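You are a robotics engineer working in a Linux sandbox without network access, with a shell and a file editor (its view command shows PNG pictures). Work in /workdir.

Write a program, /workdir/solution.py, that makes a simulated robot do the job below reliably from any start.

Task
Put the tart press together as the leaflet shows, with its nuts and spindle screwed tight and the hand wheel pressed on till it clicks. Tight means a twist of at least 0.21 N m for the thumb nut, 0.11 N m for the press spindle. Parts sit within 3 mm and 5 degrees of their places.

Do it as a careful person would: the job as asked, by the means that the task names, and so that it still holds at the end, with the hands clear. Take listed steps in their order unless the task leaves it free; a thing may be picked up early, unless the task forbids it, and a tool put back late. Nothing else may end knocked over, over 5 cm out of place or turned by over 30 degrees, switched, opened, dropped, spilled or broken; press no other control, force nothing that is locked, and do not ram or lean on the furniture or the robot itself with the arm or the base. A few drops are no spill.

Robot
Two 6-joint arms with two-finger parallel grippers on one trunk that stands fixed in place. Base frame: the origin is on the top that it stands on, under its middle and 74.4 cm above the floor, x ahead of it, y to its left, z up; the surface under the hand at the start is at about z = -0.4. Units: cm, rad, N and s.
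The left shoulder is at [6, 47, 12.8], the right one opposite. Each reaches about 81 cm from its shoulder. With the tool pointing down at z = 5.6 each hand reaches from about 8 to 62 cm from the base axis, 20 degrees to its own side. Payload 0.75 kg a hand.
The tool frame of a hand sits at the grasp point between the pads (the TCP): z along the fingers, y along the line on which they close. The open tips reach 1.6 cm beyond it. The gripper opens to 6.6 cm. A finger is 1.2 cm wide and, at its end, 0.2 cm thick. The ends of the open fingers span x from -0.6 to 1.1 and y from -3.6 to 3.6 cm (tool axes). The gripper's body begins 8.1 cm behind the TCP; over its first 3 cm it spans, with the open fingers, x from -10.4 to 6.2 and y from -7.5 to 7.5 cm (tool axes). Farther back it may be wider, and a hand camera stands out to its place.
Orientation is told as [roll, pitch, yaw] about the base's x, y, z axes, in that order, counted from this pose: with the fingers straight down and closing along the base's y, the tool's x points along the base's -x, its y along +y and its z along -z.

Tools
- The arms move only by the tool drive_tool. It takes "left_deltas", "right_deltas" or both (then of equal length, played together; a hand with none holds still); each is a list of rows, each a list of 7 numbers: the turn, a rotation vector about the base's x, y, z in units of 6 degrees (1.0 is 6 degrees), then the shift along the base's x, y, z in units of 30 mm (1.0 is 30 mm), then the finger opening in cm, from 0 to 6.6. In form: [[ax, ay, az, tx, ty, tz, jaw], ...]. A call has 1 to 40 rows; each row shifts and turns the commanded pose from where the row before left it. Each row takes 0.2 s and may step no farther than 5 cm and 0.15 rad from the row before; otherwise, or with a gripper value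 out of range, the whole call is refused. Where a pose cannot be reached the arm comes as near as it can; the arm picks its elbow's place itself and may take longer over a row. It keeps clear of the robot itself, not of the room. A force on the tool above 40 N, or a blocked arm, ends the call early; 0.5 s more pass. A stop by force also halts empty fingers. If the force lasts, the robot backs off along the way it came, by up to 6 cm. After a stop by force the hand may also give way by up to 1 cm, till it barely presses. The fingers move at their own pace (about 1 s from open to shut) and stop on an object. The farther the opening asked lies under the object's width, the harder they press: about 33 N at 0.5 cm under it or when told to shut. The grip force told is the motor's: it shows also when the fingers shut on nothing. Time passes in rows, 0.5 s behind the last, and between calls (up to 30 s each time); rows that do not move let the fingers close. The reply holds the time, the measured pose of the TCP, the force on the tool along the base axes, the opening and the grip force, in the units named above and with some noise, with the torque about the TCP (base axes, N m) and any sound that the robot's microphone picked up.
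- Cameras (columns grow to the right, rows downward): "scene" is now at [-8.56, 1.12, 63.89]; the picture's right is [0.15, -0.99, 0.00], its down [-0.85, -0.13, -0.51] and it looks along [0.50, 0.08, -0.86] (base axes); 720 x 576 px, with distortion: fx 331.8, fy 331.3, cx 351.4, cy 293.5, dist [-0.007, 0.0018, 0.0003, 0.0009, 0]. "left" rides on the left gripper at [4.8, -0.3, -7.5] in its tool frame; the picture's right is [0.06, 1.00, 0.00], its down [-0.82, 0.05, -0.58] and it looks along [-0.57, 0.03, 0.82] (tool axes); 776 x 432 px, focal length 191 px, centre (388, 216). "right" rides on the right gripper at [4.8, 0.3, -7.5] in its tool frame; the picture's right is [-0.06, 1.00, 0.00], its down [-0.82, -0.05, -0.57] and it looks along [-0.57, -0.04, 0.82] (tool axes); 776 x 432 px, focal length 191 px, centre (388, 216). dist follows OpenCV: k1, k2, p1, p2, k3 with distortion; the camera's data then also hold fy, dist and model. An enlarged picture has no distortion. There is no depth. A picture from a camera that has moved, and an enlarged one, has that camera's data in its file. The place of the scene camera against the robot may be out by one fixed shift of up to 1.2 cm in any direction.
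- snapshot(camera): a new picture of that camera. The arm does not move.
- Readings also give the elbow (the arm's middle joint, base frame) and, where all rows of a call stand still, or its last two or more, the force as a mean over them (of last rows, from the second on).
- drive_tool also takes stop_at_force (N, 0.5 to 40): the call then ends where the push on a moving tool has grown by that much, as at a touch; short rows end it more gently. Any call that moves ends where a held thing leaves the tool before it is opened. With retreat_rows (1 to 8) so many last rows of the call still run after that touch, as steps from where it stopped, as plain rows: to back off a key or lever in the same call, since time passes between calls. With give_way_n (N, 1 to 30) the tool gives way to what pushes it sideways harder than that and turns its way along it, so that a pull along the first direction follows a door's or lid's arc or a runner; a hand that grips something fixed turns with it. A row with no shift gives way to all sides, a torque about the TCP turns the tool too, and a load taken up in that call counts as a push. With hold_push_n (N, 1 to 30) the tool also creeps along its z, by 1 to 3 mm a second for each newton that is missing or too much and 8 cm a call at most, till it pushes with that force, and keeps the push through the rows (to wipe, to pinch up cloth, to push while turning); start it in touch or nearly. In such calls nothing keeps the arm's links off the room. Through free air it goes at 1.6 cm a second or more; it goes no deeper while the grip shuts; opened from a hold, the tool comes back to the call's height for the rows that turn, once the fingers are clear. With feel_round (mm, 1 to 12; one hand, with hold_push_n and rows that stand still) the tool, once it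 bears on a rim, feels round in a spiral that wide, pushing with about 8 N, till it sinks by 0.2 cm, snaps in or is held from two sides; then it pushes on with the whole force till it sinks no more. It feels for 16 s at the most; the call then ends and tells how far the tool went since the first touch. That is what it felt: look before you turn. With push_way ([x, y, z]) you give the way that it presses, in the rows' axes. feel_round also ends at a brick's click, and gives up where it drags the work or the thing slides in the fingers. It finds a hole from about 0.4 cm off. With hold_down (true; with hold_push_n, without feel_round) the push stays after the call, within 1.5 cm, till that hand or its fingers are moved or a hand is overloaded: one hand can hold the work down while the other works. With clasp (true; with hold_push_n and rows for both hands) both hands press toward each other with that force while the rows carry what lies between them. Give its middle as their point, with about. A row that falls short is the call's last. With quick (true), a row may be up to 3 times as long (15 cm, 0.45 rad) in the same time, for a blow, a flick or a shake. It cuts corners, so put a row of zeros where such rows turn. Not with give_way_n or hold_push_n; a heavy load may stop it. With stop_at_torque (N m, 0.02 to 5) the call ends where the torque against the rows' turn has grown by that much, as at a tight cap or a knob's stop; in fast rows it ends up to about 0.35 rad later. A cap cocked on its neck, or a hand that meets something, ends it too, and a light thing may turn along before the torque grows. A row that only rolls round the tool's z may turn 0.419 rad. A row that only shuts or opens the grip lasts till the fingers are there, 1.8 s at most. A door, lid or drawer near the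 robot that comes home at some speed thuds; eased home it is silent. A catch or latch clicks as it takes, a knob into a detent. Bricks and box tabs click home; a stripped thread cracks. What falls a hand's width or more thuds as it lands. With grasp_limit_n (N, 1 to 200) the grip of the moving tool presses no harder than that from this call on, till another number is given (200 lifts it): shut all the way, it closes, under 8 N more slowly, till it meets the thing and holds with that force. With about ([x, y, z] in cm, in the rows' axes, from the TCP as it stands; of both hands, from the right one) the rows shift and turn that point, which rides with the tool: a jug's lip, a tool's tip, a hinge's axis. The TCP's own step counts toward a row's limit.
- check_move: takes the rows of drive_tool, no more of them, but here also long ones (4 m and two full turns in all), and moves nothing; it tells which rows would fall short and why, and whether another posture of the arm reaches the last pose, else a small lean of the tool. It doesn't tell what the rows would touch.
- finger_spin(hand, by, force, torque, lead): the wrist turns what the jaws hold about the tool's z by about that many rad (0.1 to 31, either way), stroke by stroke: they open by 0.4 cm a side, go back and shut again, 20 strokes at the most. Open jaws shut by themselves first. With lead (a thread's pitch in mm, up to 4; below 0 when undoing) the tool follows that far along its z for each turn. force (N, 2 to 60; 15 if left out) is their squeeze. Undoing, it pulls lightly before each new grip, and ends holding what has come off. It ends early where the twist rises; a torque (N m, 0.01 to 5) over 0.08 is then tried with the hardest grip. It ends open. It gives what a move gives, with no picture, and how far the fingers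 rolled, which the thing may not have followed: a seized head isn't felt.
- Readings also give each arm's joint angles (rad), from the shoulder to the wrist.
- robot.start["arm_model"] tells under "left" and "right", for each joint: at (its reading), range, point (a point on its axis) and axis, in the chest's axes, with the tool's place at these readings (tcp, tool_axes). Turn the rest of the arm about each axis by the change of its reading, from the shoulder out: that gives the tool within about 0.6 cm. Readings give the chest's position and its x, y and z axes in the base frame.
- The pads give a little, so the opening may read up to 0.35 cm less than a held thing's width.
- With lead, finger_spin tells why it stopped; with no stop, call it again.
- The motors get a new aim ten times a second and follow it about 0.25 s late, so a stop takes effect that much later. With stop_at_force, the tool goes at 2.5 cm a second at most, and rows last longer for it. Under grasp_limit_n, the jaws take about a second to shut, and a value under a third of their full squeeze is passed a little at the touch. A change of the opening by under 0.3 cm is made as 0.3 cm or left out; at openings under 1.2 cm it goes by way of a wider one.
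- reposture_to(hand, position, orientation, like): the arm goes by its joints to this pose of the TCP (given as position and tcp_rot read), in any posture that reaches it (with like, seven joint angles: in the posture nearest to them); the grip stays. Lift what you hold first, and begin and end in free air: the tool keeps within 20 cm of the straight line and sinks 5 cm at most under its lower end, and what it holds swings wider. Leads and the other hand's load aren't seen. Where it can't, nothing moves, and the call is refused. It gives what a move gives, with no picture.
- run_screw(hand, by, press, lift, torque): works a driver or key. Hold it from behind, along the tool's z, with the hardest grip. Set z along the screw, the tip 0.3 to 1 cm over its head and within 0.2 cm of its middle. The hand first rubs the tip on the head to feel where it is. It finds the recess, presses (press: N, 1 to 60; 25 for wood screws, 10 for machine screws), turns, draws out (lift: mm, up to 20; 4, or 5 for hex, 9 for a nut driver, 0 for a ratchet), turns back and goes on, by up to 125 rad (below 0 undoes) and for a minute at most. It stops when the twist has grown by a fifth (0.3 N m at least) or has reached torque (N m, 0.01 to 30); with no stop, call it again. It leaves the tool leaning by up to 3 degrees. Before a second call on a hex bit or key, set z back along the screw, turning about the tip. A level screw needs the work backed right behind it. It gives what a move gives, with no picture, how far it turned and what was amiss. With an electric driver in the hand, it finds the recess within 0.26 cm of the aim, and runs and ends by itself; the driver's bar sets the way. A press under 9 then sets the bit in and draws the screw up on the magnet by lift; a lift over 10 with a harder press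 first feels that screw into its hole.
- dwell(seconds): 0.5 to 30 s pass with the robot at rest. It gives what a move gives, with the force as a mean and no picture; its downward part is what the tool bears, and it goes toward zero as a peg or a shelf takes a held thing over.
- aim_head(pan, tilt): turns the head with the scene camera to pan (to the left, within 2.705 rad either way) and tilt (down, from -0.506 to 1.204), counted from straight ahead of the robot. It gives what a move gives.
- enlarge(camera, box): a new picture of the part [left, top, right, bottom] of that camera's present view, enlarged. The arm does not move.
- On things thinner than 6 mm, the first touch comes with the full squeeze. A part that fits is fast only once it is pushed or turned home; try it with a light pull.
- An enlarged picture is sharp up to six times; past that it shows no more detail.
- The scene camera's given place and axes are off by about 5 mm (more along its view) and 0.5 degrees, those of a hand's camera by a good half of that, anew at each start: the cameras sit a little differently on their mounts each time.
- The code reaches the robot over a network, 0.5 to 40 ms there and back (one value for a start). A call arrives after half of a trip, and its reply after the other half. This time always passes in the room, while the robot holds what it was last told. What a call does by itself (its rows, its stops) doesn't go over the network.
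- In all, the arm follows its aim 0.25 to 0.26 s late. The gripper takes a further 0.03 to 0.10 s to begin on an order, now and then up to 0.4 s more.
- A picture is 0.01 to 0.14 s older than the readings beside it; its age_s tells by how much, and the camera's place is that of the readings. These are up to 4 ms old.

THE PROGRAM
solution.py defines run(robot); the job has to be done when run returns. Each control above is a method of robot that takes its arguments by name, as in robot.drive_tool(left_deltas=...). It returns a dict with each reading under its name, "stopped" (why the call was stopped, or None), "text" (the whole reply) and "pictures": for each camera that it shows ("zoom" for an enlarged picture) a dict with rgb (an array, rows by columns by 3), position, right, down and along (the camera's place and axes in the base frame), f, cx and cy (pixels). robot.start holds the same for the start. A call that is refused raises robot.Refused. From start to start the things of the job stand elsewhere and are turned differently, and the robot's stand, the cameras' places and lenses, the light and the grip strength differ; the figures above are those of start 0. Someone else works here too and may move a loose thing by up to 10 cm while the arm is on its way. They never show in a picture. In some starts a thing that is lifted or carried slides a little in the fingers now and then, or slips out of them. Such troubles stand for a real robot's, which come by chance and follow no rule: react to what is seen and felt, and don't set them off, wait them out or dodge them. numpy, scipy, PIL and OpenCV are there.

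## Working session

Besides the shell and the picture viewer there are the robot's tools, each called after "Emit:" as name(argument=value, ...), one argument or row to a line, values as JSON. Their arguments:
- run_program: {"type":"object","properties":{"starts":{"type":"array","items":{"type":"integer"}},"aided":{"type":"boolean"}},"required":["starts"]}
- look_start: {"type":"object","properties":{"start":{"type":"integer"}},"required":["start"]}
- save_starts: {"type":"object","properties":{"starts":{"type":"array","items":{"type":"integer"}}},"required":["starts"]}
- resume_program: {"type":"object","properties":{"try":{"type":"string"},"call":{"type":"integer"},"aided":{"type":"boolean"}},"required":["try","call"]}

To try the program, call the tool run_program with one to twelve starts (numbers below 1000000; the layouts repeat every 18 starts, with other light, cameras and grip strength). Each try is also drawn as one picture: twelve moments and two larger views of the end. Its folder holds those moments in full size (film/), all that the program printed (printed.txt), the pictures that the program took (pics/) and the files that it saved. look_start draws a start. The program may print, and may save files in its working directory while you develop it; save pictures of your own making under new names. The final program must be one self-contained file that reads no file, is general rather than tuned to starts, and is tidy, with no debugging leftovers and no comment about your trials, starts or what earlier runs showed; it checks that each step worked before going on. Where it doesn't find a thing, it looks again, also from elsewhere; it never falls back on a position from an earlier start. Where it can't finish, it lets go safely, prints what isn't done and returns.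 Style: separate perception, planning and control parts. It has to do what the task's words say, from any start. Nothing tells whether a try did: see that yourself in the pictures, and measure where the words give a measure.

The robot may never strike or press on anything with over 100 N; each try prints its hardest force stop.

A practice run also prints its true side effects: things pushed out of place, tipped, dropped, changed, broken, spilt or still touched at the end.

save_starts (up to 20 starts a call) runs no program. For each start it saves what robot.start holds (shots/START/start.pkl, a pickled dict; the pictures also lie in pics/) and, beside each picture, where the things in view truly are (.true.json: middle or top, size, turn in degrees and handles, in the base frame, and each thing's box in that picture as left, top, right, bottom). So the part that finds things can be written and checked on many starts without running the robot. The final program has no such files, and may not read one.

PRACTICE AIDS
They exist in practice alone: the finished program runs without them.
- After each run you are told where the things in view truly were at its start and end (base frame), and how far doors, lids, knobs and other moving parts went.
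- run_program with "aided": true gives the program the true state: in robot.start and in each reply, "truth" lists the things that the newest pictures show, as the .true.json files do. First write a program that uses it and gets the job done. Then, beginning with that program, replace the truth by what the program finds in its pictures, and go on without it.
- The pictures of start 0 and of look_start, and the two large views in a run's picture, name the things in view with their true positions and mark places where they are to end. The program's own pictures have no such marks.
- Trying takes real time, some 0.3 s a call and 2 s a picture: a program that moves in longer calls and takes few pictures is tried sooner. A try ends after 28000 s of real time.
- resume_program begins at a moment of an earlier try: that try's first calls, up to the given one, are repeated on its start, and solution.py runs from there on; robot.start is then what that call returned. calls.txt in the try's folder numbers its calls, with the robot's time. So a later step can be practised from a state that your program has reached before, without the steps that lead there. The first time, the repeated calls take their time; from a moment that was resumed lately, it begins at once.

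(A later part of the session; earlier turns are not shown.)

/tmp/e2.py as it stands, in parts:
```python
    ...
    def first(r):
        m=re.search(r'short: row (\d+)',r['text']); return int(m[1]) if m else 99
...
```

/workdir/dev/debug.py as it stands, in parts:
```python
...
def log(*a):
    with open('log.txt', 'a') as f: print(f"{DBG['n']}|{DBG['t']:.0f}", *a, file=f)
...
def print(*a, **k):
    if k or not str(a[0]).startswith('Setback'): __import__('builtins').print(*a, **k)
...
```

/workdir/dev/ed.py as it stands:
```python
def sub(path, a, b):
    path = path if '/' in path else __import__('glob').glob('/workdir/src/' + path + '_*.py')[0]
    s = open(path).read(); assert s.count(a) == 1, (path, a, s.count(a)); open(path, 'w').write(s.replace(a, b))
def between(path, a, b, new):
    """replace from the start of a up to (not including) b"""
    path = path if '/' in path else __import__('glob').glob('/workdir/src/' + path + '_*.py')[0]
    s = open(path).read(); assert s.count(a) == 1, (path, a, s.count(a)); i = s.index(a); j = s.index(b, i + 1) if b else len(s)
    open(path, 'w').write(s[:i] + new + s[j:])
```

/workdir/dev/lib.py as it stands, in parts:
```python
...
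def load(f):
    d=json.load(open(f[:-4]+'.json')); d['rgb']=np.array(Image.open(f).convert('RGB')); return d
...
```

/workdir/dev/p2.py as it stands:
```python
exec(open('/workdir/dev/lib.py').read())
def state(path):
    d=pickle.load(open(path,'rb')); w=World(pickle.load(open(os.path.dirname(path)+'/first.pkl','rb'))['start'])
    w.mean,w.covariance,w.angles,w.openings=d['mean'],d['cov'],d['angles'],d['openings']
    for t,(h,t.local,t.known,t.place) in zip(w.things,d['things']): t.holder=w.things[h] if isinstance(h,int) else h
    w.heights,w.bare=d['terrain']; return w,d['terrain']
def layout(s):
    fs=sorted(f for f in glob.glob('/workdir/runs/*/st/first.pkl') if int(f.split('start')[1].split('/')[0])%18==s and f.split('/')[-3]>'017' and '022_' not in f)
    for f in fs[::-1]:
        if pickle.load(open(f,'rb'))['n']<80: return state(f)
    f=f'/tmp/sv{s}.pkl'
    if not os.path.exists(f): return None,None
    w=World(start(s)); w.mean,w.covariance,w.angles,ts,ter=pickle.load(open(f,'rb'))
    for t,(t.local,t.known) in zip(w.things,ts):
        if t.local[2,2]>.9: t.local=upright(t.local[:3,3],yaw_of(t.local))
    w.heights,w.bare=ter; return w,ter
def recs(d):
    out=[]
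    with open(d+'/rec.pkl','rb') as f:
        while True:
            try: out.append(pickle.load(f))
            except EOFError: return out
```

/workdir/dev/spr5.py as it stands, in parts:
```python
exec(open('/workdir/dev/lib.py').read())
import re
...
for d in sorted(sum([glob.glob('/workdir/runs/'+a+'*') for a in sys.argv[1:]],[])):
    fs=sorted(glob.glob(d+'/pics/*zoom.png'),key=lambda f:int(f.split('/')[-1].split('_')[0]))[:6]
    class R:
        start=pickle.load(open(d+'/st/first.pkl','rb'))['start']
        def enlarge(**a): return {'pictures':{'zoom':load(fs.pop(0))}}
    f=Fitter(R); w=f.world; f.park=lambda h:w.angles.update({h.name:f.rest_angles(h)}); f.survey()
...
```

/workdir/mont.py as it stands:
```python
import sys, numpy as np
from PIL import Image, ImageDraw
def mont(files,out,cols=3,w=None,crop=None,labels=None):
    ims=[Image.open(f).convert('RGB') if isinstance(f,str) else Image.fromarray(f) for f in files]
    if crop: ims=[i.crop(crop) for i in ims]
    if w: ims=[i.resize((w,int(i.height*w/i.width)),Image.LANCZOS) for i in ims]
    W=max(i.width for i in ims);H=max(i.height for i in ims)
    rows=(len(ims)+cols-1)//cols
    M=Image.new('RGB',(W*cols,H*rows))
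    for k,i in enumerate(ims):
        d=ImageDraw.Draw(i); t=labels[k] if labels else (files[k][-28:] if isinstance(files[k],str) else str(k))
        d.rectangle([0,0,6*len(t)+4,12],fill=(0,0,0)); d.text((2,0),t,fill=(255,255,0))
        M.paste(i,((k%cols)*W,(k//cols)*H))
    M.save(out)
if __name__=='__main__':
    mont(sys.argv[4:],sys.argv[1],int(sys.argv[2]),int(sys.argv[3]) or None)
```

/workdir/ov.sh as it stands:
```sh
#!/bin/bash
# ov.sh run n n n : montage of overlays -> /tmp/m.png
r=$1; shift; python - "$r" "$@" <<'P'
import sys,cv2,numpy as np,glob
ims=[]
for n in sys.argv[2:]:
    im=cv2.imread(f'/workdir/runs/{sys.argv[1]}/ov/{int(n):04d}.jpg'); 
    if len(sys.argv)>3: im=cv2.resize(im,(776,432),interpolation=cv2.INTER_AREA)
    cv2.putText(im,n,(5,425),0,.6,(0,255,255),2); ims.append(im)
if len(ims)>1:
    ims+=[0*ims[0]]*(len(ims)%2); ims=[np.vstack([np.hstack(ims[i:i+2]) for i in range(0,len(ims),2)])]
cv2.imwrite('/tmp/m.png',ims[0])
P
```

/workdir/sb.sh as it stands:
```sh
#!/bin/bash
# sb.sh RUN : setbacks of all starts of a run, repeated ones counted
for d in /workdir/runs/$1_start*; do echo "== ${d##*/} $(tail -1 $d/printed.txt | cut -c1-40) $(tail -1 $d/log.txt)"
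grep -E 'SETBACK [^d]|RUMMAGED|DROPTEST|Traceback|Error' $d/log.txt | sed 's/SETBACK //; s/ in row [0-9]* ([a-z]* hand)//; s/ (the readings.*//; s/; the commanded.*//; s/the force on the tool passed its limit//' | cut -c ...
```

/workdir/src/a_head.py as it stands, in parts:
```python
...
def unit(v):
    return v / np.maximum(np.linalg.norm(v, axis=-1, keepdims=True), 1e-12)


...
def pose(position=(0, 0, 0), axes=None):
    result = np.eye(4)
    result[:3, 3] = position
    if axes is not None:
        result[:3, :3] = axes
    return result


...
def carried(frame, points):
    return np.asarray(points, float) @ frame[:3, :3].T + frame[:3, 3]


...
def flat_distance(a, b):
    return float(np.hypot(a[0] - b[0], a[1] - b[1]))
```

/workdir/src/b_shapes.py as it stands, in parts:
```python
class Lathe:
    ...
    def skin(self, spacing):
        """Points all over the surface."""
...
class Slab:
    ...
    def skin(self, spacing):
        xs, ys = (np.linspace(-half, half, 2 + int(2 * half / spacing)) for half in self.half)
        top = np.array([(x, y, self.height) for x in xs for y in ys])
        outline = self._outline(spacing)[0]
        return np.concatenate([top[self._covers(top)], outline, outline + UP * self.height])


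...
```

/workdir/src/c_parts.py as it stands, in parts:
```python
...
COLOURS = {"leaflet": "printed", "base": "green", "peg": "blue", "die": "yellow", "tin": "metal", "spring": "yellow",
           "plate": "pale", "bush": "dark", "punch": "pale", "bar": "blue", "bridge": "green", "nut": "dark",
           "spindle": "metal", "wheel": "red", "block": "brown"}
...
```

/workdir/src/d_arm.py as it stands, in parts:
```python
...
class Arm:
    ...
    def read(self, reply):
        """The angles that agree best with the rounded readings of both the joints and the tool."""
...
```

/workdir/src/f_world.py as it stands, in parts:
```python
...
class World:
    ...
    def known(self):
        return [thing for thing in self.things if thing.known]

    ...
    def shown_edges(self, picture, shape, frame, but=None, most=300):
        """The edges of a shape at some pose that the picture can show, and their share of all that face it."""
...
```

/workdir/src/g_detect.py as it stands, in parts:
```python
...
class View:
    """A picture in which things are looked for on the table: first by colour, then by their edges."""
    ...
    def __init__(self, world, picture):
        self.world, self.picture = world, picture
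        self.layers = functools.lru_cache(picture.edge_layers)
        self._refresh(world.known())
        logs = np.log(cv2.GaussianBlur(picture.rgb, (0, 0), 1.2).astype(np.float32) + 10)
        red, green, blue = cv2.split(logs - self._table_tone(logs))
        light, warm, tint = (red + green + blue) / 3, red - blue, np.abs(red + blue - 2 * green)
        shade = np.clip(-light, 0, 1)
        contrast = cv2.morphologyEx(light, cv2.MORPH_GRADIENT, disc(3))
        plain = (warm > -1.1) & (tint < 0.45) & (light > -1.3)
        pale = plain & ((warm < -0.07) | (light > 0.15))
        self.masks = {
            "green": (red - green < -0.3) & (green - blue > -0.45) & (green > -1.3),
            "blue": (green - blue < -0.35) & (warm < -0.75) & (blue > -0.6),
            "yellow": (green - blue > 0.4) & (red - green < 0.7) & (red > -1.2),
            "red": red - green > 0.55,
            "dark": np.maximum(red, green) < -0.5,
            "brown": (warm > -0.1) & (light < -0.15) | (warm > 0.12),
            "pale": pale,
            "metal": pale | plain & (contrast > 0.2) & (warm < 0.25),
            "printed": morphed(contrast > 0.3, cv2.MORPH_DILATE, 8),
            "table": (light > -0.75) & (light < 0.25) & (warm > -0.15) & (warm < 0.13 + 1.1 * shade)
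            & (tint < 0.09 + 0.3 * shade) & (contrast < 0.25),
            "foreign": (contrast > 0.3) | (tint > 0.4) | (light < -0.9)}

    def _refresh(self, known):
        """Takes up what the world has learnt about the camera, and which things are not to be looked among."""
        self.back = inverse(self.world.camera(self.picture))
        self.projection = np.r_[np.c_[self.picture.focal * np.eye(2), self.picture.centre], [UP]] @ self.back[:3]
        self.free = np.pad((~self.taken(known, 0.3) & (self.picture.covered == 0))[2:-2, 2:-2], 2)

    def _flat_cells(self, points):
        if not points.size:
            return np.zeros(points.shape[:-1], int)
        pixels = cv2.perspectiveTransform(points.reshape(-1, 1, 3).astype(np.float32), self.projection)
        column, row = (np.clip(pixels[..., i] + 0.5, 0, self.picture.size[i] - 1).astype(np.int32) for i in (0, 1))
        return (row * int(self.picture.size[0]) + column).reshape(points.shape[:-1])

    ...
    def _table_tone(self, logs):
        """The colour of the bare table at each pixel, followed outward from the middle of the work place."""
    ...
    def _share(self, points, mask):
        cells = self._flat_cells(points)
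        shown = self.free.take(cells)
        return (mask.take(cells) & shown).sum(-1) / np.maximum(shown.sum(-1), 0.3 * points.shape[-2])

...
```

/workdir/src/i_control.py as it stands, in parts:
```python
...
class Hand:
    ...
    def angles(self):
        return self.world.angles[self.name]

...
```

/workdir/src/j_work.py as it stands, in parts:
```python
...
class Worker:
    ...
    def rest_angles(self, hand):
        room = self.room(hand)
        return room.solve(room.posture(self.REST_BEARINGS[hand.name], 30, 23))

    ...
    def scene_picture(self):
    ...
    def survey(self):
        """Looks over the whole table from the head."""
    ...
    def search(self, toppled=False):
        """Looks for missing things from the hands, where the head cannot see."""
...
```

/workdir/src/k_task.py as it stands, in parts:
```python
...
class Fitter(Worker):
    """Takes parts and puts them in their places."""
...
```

```bash
cd /workdir && ./sb.sh 053; grep -h -o "spring 0\.[0-9]*" runs/053*/log.txt | sort | uniq -c; python dev/sp.py spring 053
```

```text
== 053_start134 The press is put together. 1297|1617 END real 2693 cpu 139 MB 365
== 053_start162 The press is put together. 1412|1746 END real 2699 cpu 119 MB 379
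  1196|1463 the left arm was stopped: the held thing left the tool 
  1206|1473 RUMMAGED spindle [1.0 1.4 4.5 0.3 -0.2 3.1] 0.7858226625083847 
== 053_start163 The press is put together. 1265|1613 END real 2586 cpu 97 MB 368
== 053_start164 The press is put together. 1238|1499 END real 2454 cpu 94 MB 349
  30|56 the left arm has no room x3
== 053_start165 The press is put together. 1212|1490 END real 2387 cpu 88 MB 365
== 053_start166 The press is put together. 1211|1453 END real 2171 cpu 87 MB 345
  1147|1376 no wheel is to be seen 
== 053_start167 The press is put together. 1230|1590 END real 2417 cpu 92 MB 363
  33|59 the peg isn't where it was 
== 053_start168 The press is put together. 1312|1692 END real 2615 cpu 115 MB 349
  126|163 the peg isn't where it was put 
  134|171 RUMMAGED peg [37.0 -0.2 22.0 -0.0 0.1 -95.6] 0.8591388389287787 
== 053_start169 The press is put together. 1447|1892 END real 2805 cpu 131 MB 349
== 053_start170 The press is put together. 1402|1808 END real 2805 cpu 157 MB 350
  626|808 the left arm was stopped: the held thing left the tool 
  668|865 the punch isn't where it was put 
      7 spring 0.93
     81 spring 0.94
     42 spring 0.95
      2 spring 0.96
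53/134 r1.9 foot -1.6 -0.5 -1.2 tilt +0.2 n12 got 1.02 miss -0.3 +0.4
53/162 r1.5 foot -1.3 -1.8 -0.1 tilt -0.2 n13 got 0.78 miss +0.7 -0.2
53/166 r1.8 foot -0.9 -0.4 -0.5 tilt -0.7 n13 got 1.03 miss +0.1 +0.2
53/164 r1.8 foot -0.8 -0.4 -0.0 tilt -0.5 n14 got 0.97 miss -0.3 +0.4
53/165 r1.5 foot -0.8 +0.3 -0.5 tilt -0.2 n13 got 1.01 miss -0.1 -0.1
53/166 r2.0 foot -0.7 -0.3 -0.1 tilt -0.2 n12 got 1.02 miss -1.2 -0.5
53/167 r1.3 foot -0.7 +0.2 -0.7 tilt -0.5 n12 got 1.02 miss -0.6 -0.1
53/168 r1.3 foot -0.6 +0.5 -0.3 tilt -0.3 n12 got 1.00 miss -0.3 +0.1
53/165 r1.6 foot -0.4 -0.7 -0.5 tilt -0.4 n13 got 0.96 miss +0.9 +0.0
53/167 r1.6 foot -0.4 -0.3 -0.2 tilt +0.2 n14 got 0.92 miss -0.2 +0.1
53/169 r1.4 foot -0.3 -1.0 -0.7 tilt -0.1 n12 got 1.02 miss -0.1 +0.1
53/170 r1.4 foot -0.3 -0.1 -0.4 tilt +0.0 n13 got 0.99 miss -1.4 -0.8
53/134 r1.3 foot -0.3 +0.6 -0.5 tilt -0.2 n13 got 1.02 miss -1.3 -0.2
53/168 r1.6 foot -0.2 -0.6 +0.7 tilt +0.5 n12 got 1.03 miss -0.1 +0.2
53/163 r1.5 foot -0.1 -0.1 -0.8 tilt -0.2 n12 got 1.06 miss -0.5 -0.2
53/169 r1.3 foot +0.0 +0.4 -0.7 tilt +0.1 n14 got 0.89 miss -1.0 +0.0
53/164 r1.3 foot +0.0 -0.0 +0.6 tilt +0.7 n13 got 1.02 miss +0.3 -0.1
53/163 r1.4 foot +0.1 +1.2 +0.2 tilt -0.5 n11 got 0.95 miss -0.1 +0.8
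53/162 r1.7 foot +0.5 -0.6 +0.4 tilt +0.2 n13 got 0.95 miss +1.0 +0.2
53/170 r1.8 foot +0.6 +0.7 -0.8 tilt +0.7 n13 got 0.90 miss -0.2 +0.2
```

View /workdir/runs/053_start169/film.png

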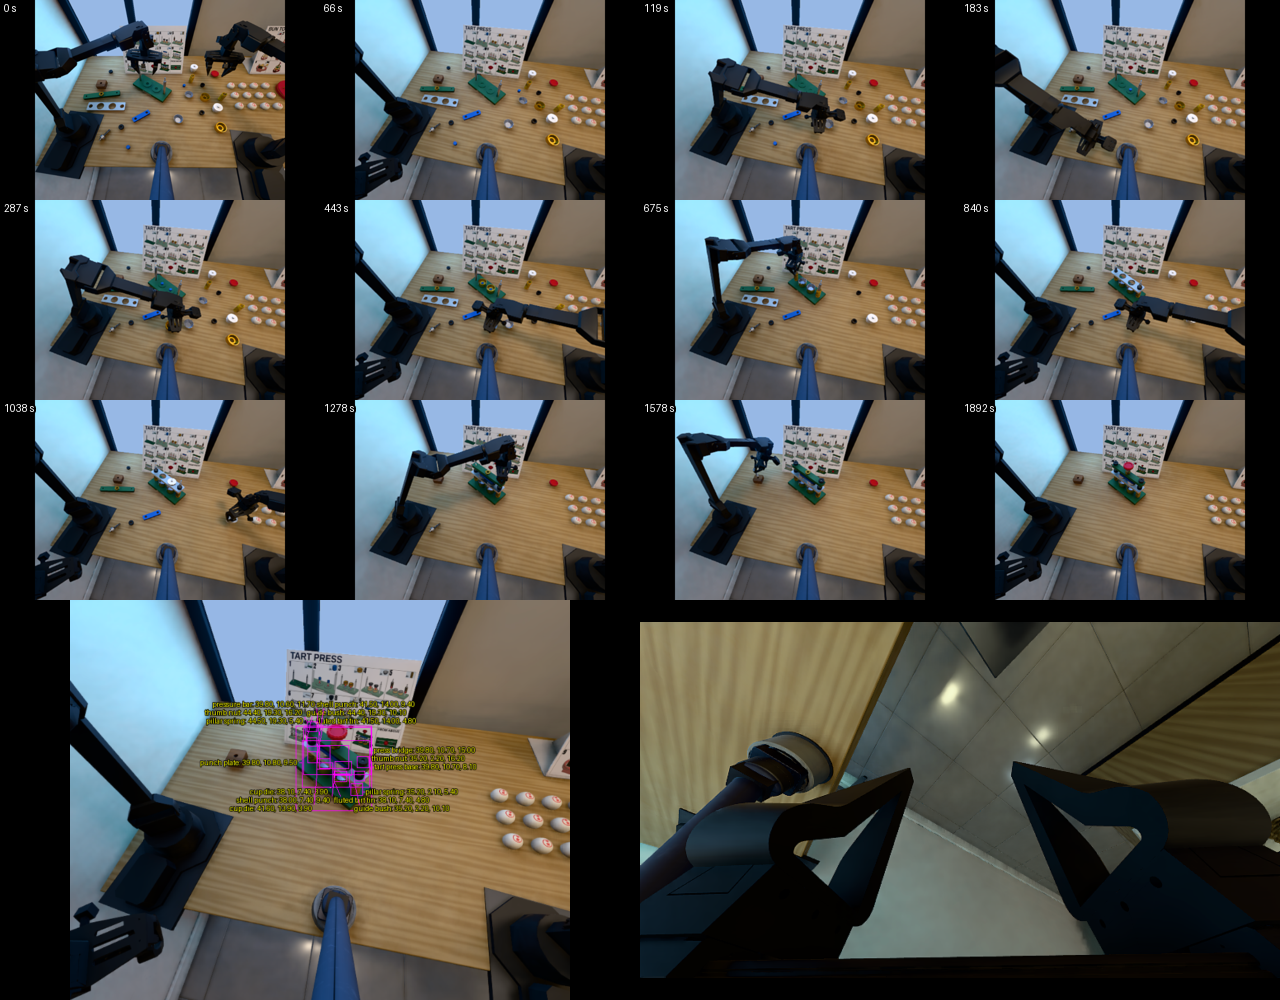

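```bash
cd /workdir && grep -n -E "FORGET|detect|SETBACK" runs/053_start166/log.txt | cut -c1-220; echo; grep -n -B8 -A4 "peg isn't where it was put" runs/053_start168/log.txt | cut -c1-200; echo; grep -n -B8 -A22 "held thing left the tool$" runs/053_start170/log.txt | cut -c1-200 | head -70; grep -n -B8 -A4 "punch isn't where it was put" runs/053_start170/log.txt | cut -c1-200
```

```text
1:9|11 detect scene missing ['plate', 'wheel'] new leaflet[54.0 32.6]0.62 base[37.8 36.4]0.75 peg[19.4 36.9]0.87 peg[47.9 30.3]0.73 die[48.4 13.2]0.79 die[35.6 -7.6]0.76 tin[20.5 10.4]0.85 tin[47.1 -7.6]0.82 spring[33.7 
2:9|11 detect scene missing ['plate', 'wheel'] new
6:33|62 detect left missing ['wheel'] new plate[21.9 74.1]0.88
8:36|66 detect left missing ['wheel'] new
10:39|70 detect left missing ['wheel'] new
12:42|74 detect left missing ['wheel'] new
14:45|77 detect left missing ['wheel'] new
16:48|80 detect left missing ['wheel'] new
18:52|88 detect right missing ['wheel'] new
20:55|91 detect right missing ['wheel'] new
22:58|94 detect right missing ['wheel'] new
397:1147|1376 SETBACK no wheel is to be seen
399:1156|1383 detect scene missing ['wheel'] new
400:1156|1383 detect scene missing ['wheel'] new
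402:1159|1392 detect left missing ['wheel'] new
404:1162|1395 detect left missing ['wheel'] new
406:1165|1399 detect left missing ['wheel'] new
408:1168|1402 detect left missing ['wheel'] new
410:1171|1406 detect left missing ['wheel'] new
412:1174|1409 detect left missing [] new wheel[5.8 10.9]0.69

31-108|148   desc 5 to 1.50 got 1.29 [0.8 -0.9 0.5 0.0 0.2] [2.5 -4.5 4.2]
32-109|148   look tool [0.1 0.2 -0.1 -0.0 -0.0 -0.0] base 0.87 [0.1 0.0 0.0] peg 0.92 [0.0 -0.2 0.1 -0.6 -0.0 0.0]
33-113|152   desc 4 to 0.60 got 0.66 [-0.1 1.3 1.3 -0.4 -0.1] [1.8 -3.9 4.9]
34-115|153   desc 2 to -0.60 got 0.38 [-0.6 0.6 1.2 -0.3 -0.3] [0.1 -4.9 13.2]
35-121|159   desc 6 to -0.60 got -0.01 [-0.9 -0.2 0.7 -0.0 0.1] [-6.4 2.3 26.8]
36-125|163   look tool [0.1 -0.0 -0.0 0.0 -0.0 -0.0] base 0.88 [0.1 0.1 0.0] peg 0.63 [-0.0 0.5 0.1 -0.1 0.2 0.0]
37-126|163   look tool [0.0 -0.1 -0.0 0.0 -0.0 -0.0] base 0.89 [0.1 0.0 0.0] peg 0.76 [-3.0 1.4 7.1 -0.2 8.0 -0.0]
38-126|163 FORGET peg [388.0 119.7 22.0 0.0 0.0 -64.9]
39:126|163 SETBACK the peg isn't where it was put
40-127|165 STEP recovered
41-134|171 detect scene missing ['peg'] new
42-134|171 detect scene missing ['peg'] new
43-134|171 RUMMAGED peg [37.0 -0.2 22.0 -0.0 0.1 -95.6] 0.8591388389287787

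219-647|842   took 5.08 22.3
220-649|844   look tool [0.1 -0.0 -0.1 0.1 0.0 0.0] base 0.83 [-0.1 -0.1 0.0] punch 0.91 [0.5 -0.4 0.2 -1.5 -0.5 -0.6]
221-651|849   look tool [0.2 -0.4 0.1 0.1 0.1 -0.2] base 0.77 [0.0 0.0 0.0] punch 0.91 [-0.1 -0.2 0.1 -0.3 0.1 0.0]
222-656|855   desc 5 to 0.60 got 0.59 [-0.0 0.8 0.2 -0.1 -0.0] [0.8 2.2 3.6]
223-663|861   desc 7 to -0.80 got -0.37 [1.7 -3.0 -1.0 -0.2 0.0] [4.1 9.5 15.3]
224-667|865   look tool [-0.5 -1.1 0.7 0.0 0.0 0.0] base 0.81 [-0.9 -0.7 -0.0] punch 0.61 [3.4 -0.8 2.1 -0.4 -0.6 0.3]
225-668|865   look tool [-0.0 0.1 0.2 -0.0 -0.0 0.0] base 0.81 [-0.0 -0.0 -0.0] punch 0.60 [3.3 -1.0 1.8 -0.8 -0.4 0.3]
226-668|865 FORGET punch [150.0 -25.0 12.6 -0.0 65.4 13.2]
227:668|865 SETBACK the punch isn't where it was put
228-669|867 STEP recovered
229-676|875 detect scene missing [] new punch[15.5 -2.3]0.85
230-676|875 detect scene missing [] new
231-676|875 take punch left cost 2.4 [153.4 19.6 39.2 1.0 -22.2 92.6] [-1.3 0.3 1.9 -0.2 0.5 0.3]
```

```bash
cd /workdir && ls runs/053_start166/ov | sed -n 1,3p; ./ov.sh 053_start166 1156 1174 48 42 && cp /tmp/m.png /tmp/m1.png && ./ov.sh 053_start168 125 126 && cp /tmp/m.png /tmp/m2.png; grep -h -o "wheel\[[^]]*\][0-9.]*" runs/0[345]*_start{4,22,40,58,76,94,112,130,148}/log.txt 2>/dev/null
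```

```text
0009.jpg
0032.jpg
0033.jpg
wheel[5.7 10.5]
wheel[5.6 10.8]0.81
wheel[5.2 10.6]0.79
wheel[5.3 10.4]0.81
```

View /tmp/m1.png

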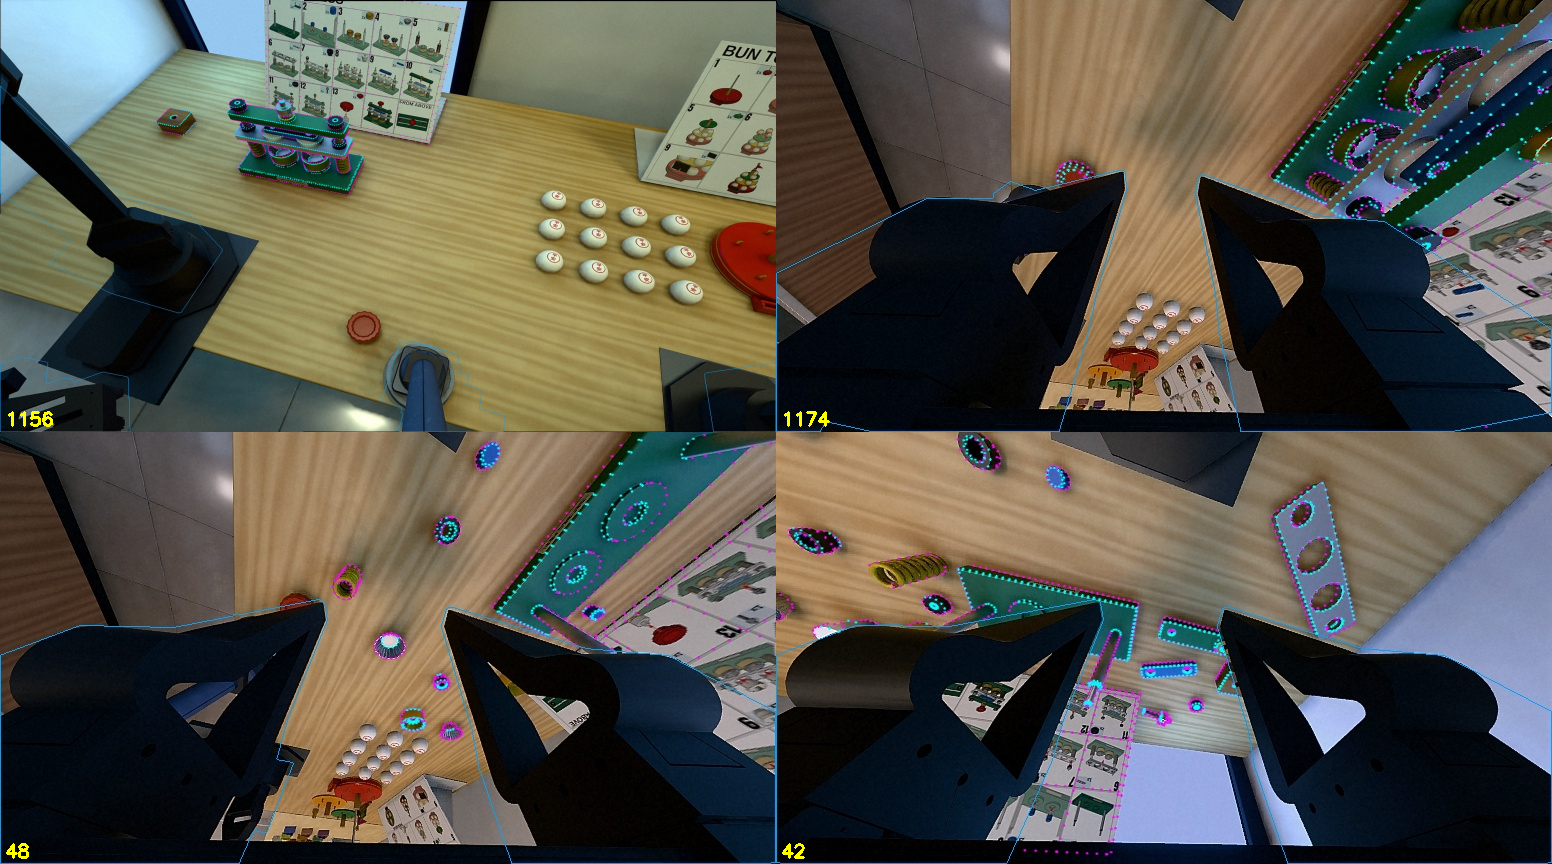

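```bash
cd /workdir && cat > dev/col2.py <<'E'
# colour features of each thing in the first scene picture of each start, at its finally believed pose
exec(open('/workdir/dev/lib.py').read())
out=[]; seen=set()
ds=sorted(glob.glob('/workdir/runs/0[345]*_start*'))[::-1]
ds=[d for d in ds if os.path.exists(d+'/st/first.pkl') and open(d+'/log.txt').readline().startswith(('9|','8|','10|','11|'))]
ds=list({d.split('start')[1]:d for d in ds[::-1]}.values())[int(sys.argv[1])::2]
for d in ds:
  try:
    st=pickle.load(open(d+'/st/first.pkl','rb'))
    fs=sorted(glob.glob(d+'/pics/*zoom.png'),key=lambda f:int(f.split('/')[-1].split('_')[0]))[:6]
    class R:
        start=st['start']
        def enlarge(**a): return {'pictures':{'zoom':load(fs.pop(0))}}
    f=Fitter(R); w=f.world
    for h in f.hands.values(): w.angles[h.name]=f.rest_angles(h)
    w.mean=st['mean']
    for t,(h,t.local,t.known,t.place) in zip(w.things,st['things']): pass
    p=f.scene_picture(); v=View(w,p); v._refresh([])
    logs=np.log(cv2.GaussianBlur(p.rgb,(0,0),1.2).astype(np.float32)+10); rel=logs-v._table_tone(logs)
    for t in w.known():
        sh=t.shape; pr=sh.skin[np.random.default_rng(0).permutation(len(sh.skin))[:24]]; ins=carried(w.pose(t),pr-0.25*unit(pr-sh.middle))
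        share=w.shown_edges(p,sh,w.pose(t),t)[1]; c=v._flat_cells(ins)
        out.append((d.split('/')[-1],t.kind,share,float(v._share(ins,v.masks[COLOURS[t.kind]])),rel.reshape(-1,3)[c],w.pose(t)[:2,3]))
  except Exception as e: print(d,repr(e)[:80])
pickle.dump(out,open(f'/tmp/col{sys.argv[1]}.pkl','wb'))
E
(python dev/col2.py 0 & python dev/col2.py 1; wait); python - <<'E'
import pickle,numpy as np,collections
np.set_printoptions(suppress=True,precision=2,linewidth=200)
O=pickle.load(open('/tmp/col0.pkl','rb'))+pickle.load(open('/tmp/col1.pkl','rb'))
print(len({o[0] for o in O}))
K=collections.defaultdict(list)
for o in O:
    if o[2]>.8: K[o[1]].append(o)
for k,v in K.items():
    v.sort(key=lambda o:o[3]); print(k,len(v),np.percentile([o[3] for o in v],[5,25,50]),[(o[0][9:],round(o[3],2)) for o in v[:5]])
for o in K['wheel'][:6]: print(o[0],o[5],np.percentile(o[4][:,0]-o[4][:,1],[10,30,50,70,90]),np.median(o[4],0))
for k in ('die','spring','block'): 
    a=np.array([np.median(o[4],0) for o in K[k]]); print(k,'r-g',np.percentile(a[:,0]-a[:,1],[0,5,50,95,100]),'g-b',np.percentile(a[:,1]-a[:,2],[0,5,50,95,100]))
a=np.array([np.median(o[4],0) for o in K['wheel']]); print('wheel','r-g',np.percentile(a[:,0]-a[:,1],[0,5,50,95,100]),'g-b',np.percentile(a[:,1]-a[:,2],[0,5,50,95,100]))
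E
```

```text
86
leaflet 86 [0.89 0.92 0.96] [('127', 0.88), ('49', 0.88), ('72', 0.88), ('135', 0.88), ('139', 0.88)]
base 86 [0.62 0.67 0.71] [('73', 0.62), ('123', 0.62), ('127', 0.62), ('167', 0.62), ('20', 0.62)]
peg 153 [0.75 0.83 0.96] [('164', 0.58), ('20', 0.62), ('36', 0.67), ('88', 0.67), ('83', 0.71)]
die 172 [0.92 0.96 0.96] [('62', 0.88), ('19', 0.92), ('48', 0.92), ('61', 0.92), ('65', 0.92)]
tin 168 [0.96 1.   1.  ] [('28', 0.88), ('100', 0.92), ('122', 0.92), ('48', 0.96), ('44', 0.96)]
spring 172 [1. 1. 1.] [('37', 0.79), ('123', 0.88), ('37', 0.92), ('58', 0.96), ('123', 0.96)]
plate 66 [0.71 0.75 0.79] [('28', 0.71), ('33', 0.71), ('45', 0.71), ('51', 0.71), ('99', 0.71)]
bush 168 [1. 1. 1.] [('19', 1.0), ('19', 1.0), ('29', 1.0), ('29', 1.0), ('21', 1.0)]
punch 172 [0.96 1.   1.  ] [('51', 0.92), ('28', 0.96), ('28', 0.96), ('51', 0.96), ('73', 0.96)]
bar 82 [0.67 0.75 0.77] [('83', 0.62), ('61', 0.67), ('25', 0.67), ('47', 0.67), ('62', 0.67)]
bridge 83 [0.67 0.71 0.71] [('73', 0.67), ('88', 0.67), ('142', 0.67), ('163', 0.67), ('56', 0.67)]
nut 172 [1. 1. 1.] [('41', 0.88), ('131', 0.88), ('167', 0.88), ('77', 0.92), ('19', 1.0)]
spindle 83 [0.79 0.88 0.96] [('139', 0.71), ('28', 0.75), ('85', 0.75), ('100', 0.75), ('48', 0.79)]
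wheel 85 [0.92 1.   1.  ] [('40', 0.79), ('130', 0.79), ('48', 0.88), ('94', 0.88), ('39', 0.92)]
block 86 [1. 1. 1.] [('29', 0.96), ('65', 0.96), ('19', 1.0), ('21', 1.0), ('28', 1.0)]
037_start40 [ 5.31 10.89] [0.53 0.59 0.61 0.84 1.2 ] [-0.02 -0.67 -0.35]
051_start130 [ 5.27 10.96] [0.51 0.58 0.62 0.9  1.3 ] [ 0.14 -0.5  -0.4 ]
037_start48 [ 33.95 -19.44] [0.52 0.91 0.92 0.93 0.98] [-0.15 -1.05 -2.27]
050_start94 [ 5.56 11.  ] [0.55 0.6  0.64 0.8  1.28] [ 0.05 -0.62 -0.49]
037_start39 [ 36.24 -35.95] [0.59 0.79 0.81 0.84 0.86] [-0.16 -0.99 -2.05]
039_start50 [ 47.55 -16.8 ] [0.65 0.94 0.98 1.   1.03] [-0.07 -1.05 -2.06]
die r-g [-0.03 -0.    0.14  0.27  0.4 ] g-b [0.6  0.67 1.22 1.76 2.09]
spring r-g [-0.15 -0.08  0.04  0.16  0.23] g-b [0.46 0.83 1.33 1.59 1.81]
block r-g [0.06 0.11 0.16 0.21 0.26] g-b [-0.01  0.01  0.09  0.2   0.27]
wheel r-g [0.64 0.87 1.32 1.76 1.99] g-b [-0.85 -0.59 -0.    1.1   1.26]
```

```bash
cd /workdir && python - <<'E'
import pickle,numpy as np,collections
np.set_printoptions(suppress=True,precision=2,linewidth=200)
O=pickle.load(open('/tmp/col0.pkl','rb'))+pickle.load(open('/tmp/col1.pkl','rb'))
K=collections.defaultdict(list)
for o in O:
    if o[2]>.8: K[o[1]].append(o)
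P=[0,2,50,98,100]
for k in ('base','bridge','peg','bar','bush','nut','die','spring','plate','punch'):
    a=np.array([np.median(o[4],0) for o in K[k]]); r,g,b=a.T
    print(k,'r-g',np.percentile(r-g,P),'g-b',np.percentile(g-b,P),'warm',np.percentile(r-b,P),'\n    r',np.percentile(r,P),'g',np.percentile(g,P),'b',np.percentile(b,P))
E
```

```text
base r-g [-1.43 -1.27 -0.93 -0.71 -0.57] g-b [-0.39 -0.36 -0.15  0.04  0.06] warm [-1.7  -1.55 -1.09 -0.8  -0.75] 
    r [-1.63 -1.62 -1.28 -1.01 -0.94] g [-0.63 -0.63 -0.35 -0.12 -0.08] b [-0.58 -0.48 -0.21  0.09  0.15]
bridge r-g [-1.85 -1.65 -1.16 -0.84 -0.66] g-b [-0.24 -0.22 -0.02  0.14  0.17] warm [-1.78 -1.62 -1.18 -0.8  -0.67] 
    r [-2.06 -1.89 -1.44 -1.14 -1.08] g [-0.57 -0.5  -0.29 -0.08 -0.06] b [-0.6  -0.57 -0.25  0.    0.07]
peg r-g [-1.91 -1.75 -1.   -0.59 -0.48] g-b [-1.08 -1.06 -0.81 -0.58 -0.55] warm [-2.76 -2.56 -1.8  -1.32 -1.25] 
    r [-2.28 -2.19 -1.55 -1.07 -0.76] g [-1.04 -0.99 -0.55 -0.21 -0.16] b [-0.34 -0.24  0.26  0.69  0.75]
bar r-g [-1.98 -1.71 -1.   -0.39 -0.28] g-b [-1.02 -0.99 -0.73 -0.55 -0.53] warm [-2.74 -2.46 -1.75 -1.09 -0.99] 
    r [-2.16 -1.98 -1.41 -0.88 -0.86] g [-0.8  -0.71 -0.42 -0.13 -0.05] b [-0.09 -0.03  0.34  0.67  0.72]
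bush r-g [-0.3  -0.25 -0.04  0.16  0.22] g-b [-0.41 -0.39 -0.11  0.34  0.46] warm [-0.71 -0.55 -0.17  0.4   0.58] 
    r [-2.   -1.84 -1.5  -0.93 -0.88] g [-1.84 -1.8  -1.44 -0.85 -0.79] b [-2.07 -1.97 -1.35 -0.72 -0.63]
nut r-g [-0.67 -0.61 -0.35 -0.14 -0.05] g-b [-0.68 -0.59 -0.35 -0.19 -0.09] warm [-1.22 -1.05 -0.7  -0.43 -0.32] 
    r [-2.17 -1.99 -1.63 -1.29 -1.17] g [-1.61 -1.55 -1.27 -0.98 -0.88] b [-1.34 -1.27 -0.92 -0.55 -0.41]
die r-g [-0.03 -0.02  0.14  0.32  0.4 ] g-b [0.6  0.62 1.22 1.88 2.09] warm [0.76 0.8  1.37 2.03 2.33] 
    r [-0.61 -0.59 -0.32  0.01  0.08] g [-0.83 -0.74 -0.47 -0.15 -0.01] b [-2.64 -2.3  -1.66 -1.04 -0.85]
spring r-g [-0.15 -0.11  0.04  0.2   0.23] g-b [0.46 0.76 1.33 1.64 1.81] warm [0.58 0.78 1.37 1.71 1.81] 
    r [-0.67 -0.54 -0.29 -0.02 -0.  ] g [-0.7  -0.59 -0.33 -0.09 -0.05] b [-2.15 -2.1  -1.65 -1.1  -0.92]
plate r-g [-0.3  -0.28 -0.19 -0.11 -0.07] g-b [-0.45 -0.42 -0.28 -0.14 -0.1 ] warm [-0.74 -0.65 -0.46 -0.29 -0.25] 
    r [-0.35 -0.31 -0.09  0.21  0.26] g [-0.18 -0.16  0.11  0.38  0.38] b [-0.02  0.08  0.4   0.64  0.7 ]
punch r-g [-0.3  -0.28 -0.17 -0.1  -0.08] g-b [-0.51 -0.5  -0.26 -0.11 -0.09] warm [-0.72 -0.66 -0.43 -0.27 -0.21] 
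    r [-0.11  0.04  0.28  0.53  0.55] g [0.06 0.23 0.46 0.69 0.72] b [0.24 0.45 0.73 1.09 1.21]
```

```bash
cd /workdir && python - <<'E'
exec(open('/workdir/dev/ed.py').read())
sub('g', '"red": red - green > 0.55,', '"red": red - green > np.clip(0.3 + green - blue, 0.28, 0.55),')
sub('g', '(green - blue > 0.4) & (red', '(green - blue > 0.3) & (red')
E
cat > dev/det.py <<'E'
# detection on the first scene picture of each start against the finally believed poses
exec(open('/workdir/dev/lib.py').read())
ds=sorted(glob.glob('/workdir/runs/0[3456]*_start*'))
ds=[d for d in ds if os.path.exists(d+'/st/first.pkl') and open(d+'/log.txt').readline().startswith(('9|','8|','10|','11|'))]
ds=list({d.split('start')[1]:d for d in ds}.values())[int(sys.argv[1])::2]
for d in ds:
    st=pickle.load(open(d+'/st/first.pkl','rb'))
    fs=sorted(glob.glob(d+'/pics/*zoom.png'),key=lambda f:int(f.split('/')[-1].split('_')[0]))[:6]
    class R:
        start=st['start']
        def enlarge(**a): return {'pictures':{'zoom':load(fs.pop(0))}}
    f=Fitter(R); w=f.world; f.park=lambda h:w.angles.update({h.name:f.rest_angles(h)}); f.survey()
    T=[(t.kind,l) for t,(h,l,k,p) in zip(w.things,st['things']) if k]
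    odd=[(t.kind,w.pose(t)[:2,3].round(1).tolist(),round(float(t.score),2)) for t in w.known() if not any(k==t.kind and flat_distance(l[:3,3],w.pose(t)[:3,3])<2.2 for k,l in T)]
    low=[(t.kind,round(float(t.score),2)) for t in w.known() if t.score<.66 and t.kind!='leaflet']
    miss=[t.kind for t in w.things if not t.known]; old=open(d+'/log.txt').read().split('\n')[1].split('missing')[-1].split('new')[0].strip()
    if odd or low or str(miss)!=old: print(d[14:],'miss',miss,'before',old[:60],'odd',odd,'low',low)
print(len(ds))
E
(timeout 560 python dev/det.py 0 > /tmp/a.txt & timeout 560 python dev/det.py 1 > /tmp/b.txt; wait); cat /tmp/a.txt /tmp/b.txt
```

```text
032_start28 miss [] before [] odd [] low [('bush', 0.65)]
037_start36 miss [] before [] odd [] low [('spindle', 0.6)]
042_start58 miss [] before [] odd [] low [('spindle', 0.64)]
047_start83 miss [] before [] odd [] low [('spindle', 0.59)]
050_start107 miss [] before [] odd [] low [('spindle', 0.63)]
43
041_start47 miss [] before [] odd [] low [('spindle', 0.64)]
041_start42 miss [] before [] odd [] low [('peg', 0.66)]
047_start72 miss [] before [] odd [] low [('spindle', 0.65)]
047_start84 miss [] before [] odd [] low [('spindle', 0.66)]
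050_start100 miss ['bush'] before ['bush'] odd [] low [('spindle', 0.62)]
053_start166 miss ['plate'] before ['plate', 'wheel'] odd [('wheel', [4.7, 10.3], 0.76)] low []
43
```

View /tmp/m2.png

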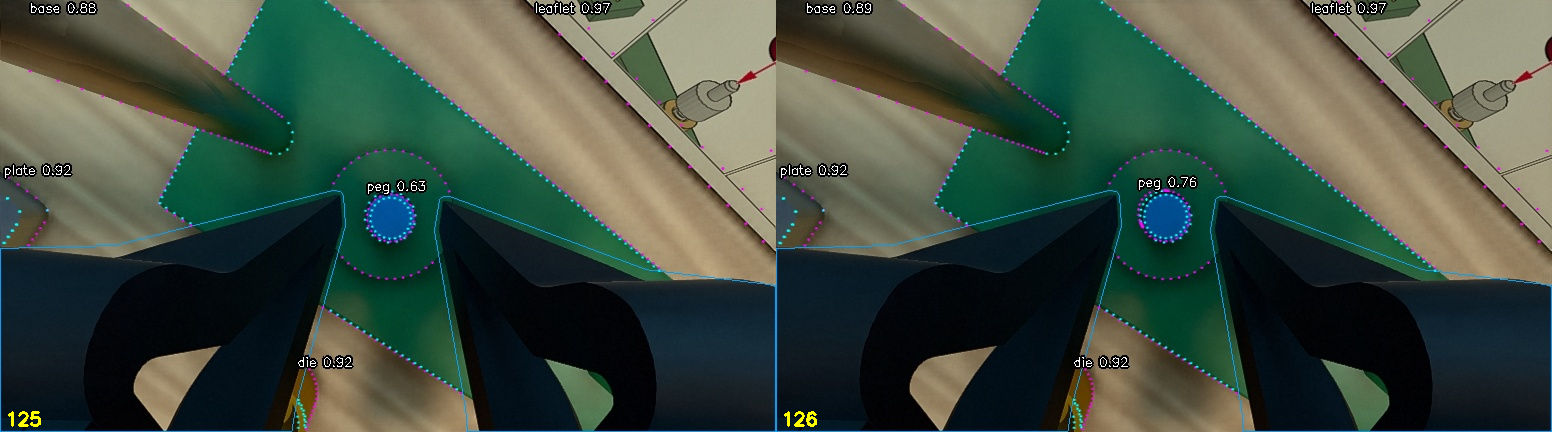

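```bash
cd /workdir && sed -n 43,56p runs/053_start168/log.txt | cut -c1-170; python - <<'E'
import glob,re,collections,numpy as np
np.set_printoptions(suppress=True,precision=2,linewidth=200)
K=collections.defaultdict(list)
for f in glob.glob('/workdir/runs/05*/log.txt'):
    if '052_start134' in f: continue
    L=open(f).read().split('\n')
    for i,l in enumerate(L):
        m=re.search(r'look .* base [\d.]+ \[.*?\] (\w+) ([\d.]+)',l)
        if m: K[m[1]].append((float(m[2]),f.split('/')[3][1:].replace('_start','/')+':'+l.split('|')[0]))
for k,v in K.items():
    v.sort(); print(k,len(v),np.percentile([a for a,_ in v],[2,5,25,50]),[f'{a} {b}' for a,b in v if a<.76][:10])
E
```

```text
134|171 RUMMAGED peg [37.0 -0.2 22.0 -0.0 0.1 -95.6] 0.8591388389287787
136|178   look tool [0.1 0.1 -0.1 -0.0 -0.0 -0.0] base 0.88 [-0.1 0.0 -0.0] peg 0.90 [-0.8 0.9 3.0 1.2 1.5 -0.1]
138|181   look tool [0.1 0.0 0.3 0.0 0.0 0.0] base 0.88 [0.0 0.0 0.0]
143|186   desc 5 to 0.54 got 0.50 [0.1 -0.4 0.2 0.0 0.1] [2.9 -2.8 5.4]
154|196   desc 11 to -0.70 got -0.19 [-0.8 1.0 0.2 0.4 0.1] [-0.5 1.9 33.1]
159|201   look tool [0.1 -0.2 -0.0 0.0 0.0 0.0] base 0.88 [-0.1 0.0 -0.0] peg 0.89 [0.1 0.3 0.4 0.6 -0.5 -0.0]
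159|201 pressed [37.1 0.3 22.4 -0.5 -0.6 -0.0]
159|201 STEP die -3.7
159|201 take die left cost 1.1 [264.4 105.5 24.2 0.0 0.0 121.9] [-1.1 0.4 1.8 -0.0 1.0 -0.1]
161|204   look tool [0.2 -0.3 0.0 -0.1 -0.0 0.0] base 0.83 [-0.0 -0.0 -0.0] die 0.91 [-0.1 -0.0 0.0 0.0 0.0 0.0]
165|209   desc 4 to 0.00 got 0.05 [0.7 -1.2 -0.5 -0.3 0.2] [-4.2 7.9 2.8]
167|211   took 5.56 29.9
169|213   look tool [0.2 -0.2 0.3 -0.0 0.0 -0.0] base 0.83 [-0.0 0.0 -0.0] die 0.91 [0.1 -0.1 -0.1 -0.1 -0.1 0.0]
171|220   look tool [0.4 -0.1 0.0 0.1 -0.1 -0.0] base 0.83 [-0.0 -0.0 0.0] die 0.90 [0.0 -0.0 -0.0 0.1 -0.2 0.1]
peg 490 [0.83 0.85 0.88 0.9 ] ['0.11 51/128:92', '0.14 50/96:35', '0.21 50/96:36', '0.21 51/128:93', '0.22 53/167:32', '0.24 53/167:33', '0.63 53/168:125', '0.75 52/150:105']
die 493 [0.82 0.84 0.87 0.88] ['0.12 52/133:172', '0.13 50/107:213', '0.2 50/107:214', '0.2 52/133:173', '0.33 51/130:178', '0.58 53/164:156']
tin 500 [0.94 0.94 0.95 0.96] ['0.61 50/100:320', '0.62 50/100:319']
spring 516 [0.92 0.93 0.94 0.94] []
plate 220 [0.84 0.85 0.87 0.88] ['0.67 53/162:507']
bush 524 [0.81 0.83 0.87 0.88] ['0.13 52/142:530', '0.34 52/142:531']
punch 568 [0.81 0.83 0.86 0.88] ['0.6 53/170:668', '0.61 53/170:667']
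bar 196 [0.87 0.88 0.9  0.91] []
bridge 200 [0.83 0.86 0.9  0.91] ['0.36 51/129:677', '0.38 51/129:678']
nut 1188 [0.88 0.89 0.9  0.91] ['0.42 52/137:878', '0.43 52/137:879']
spindle 826 [0.85 0.86 0.88 0.9 ] []
wheel 319 [0.89 0.9  0.92 0.93] []
```

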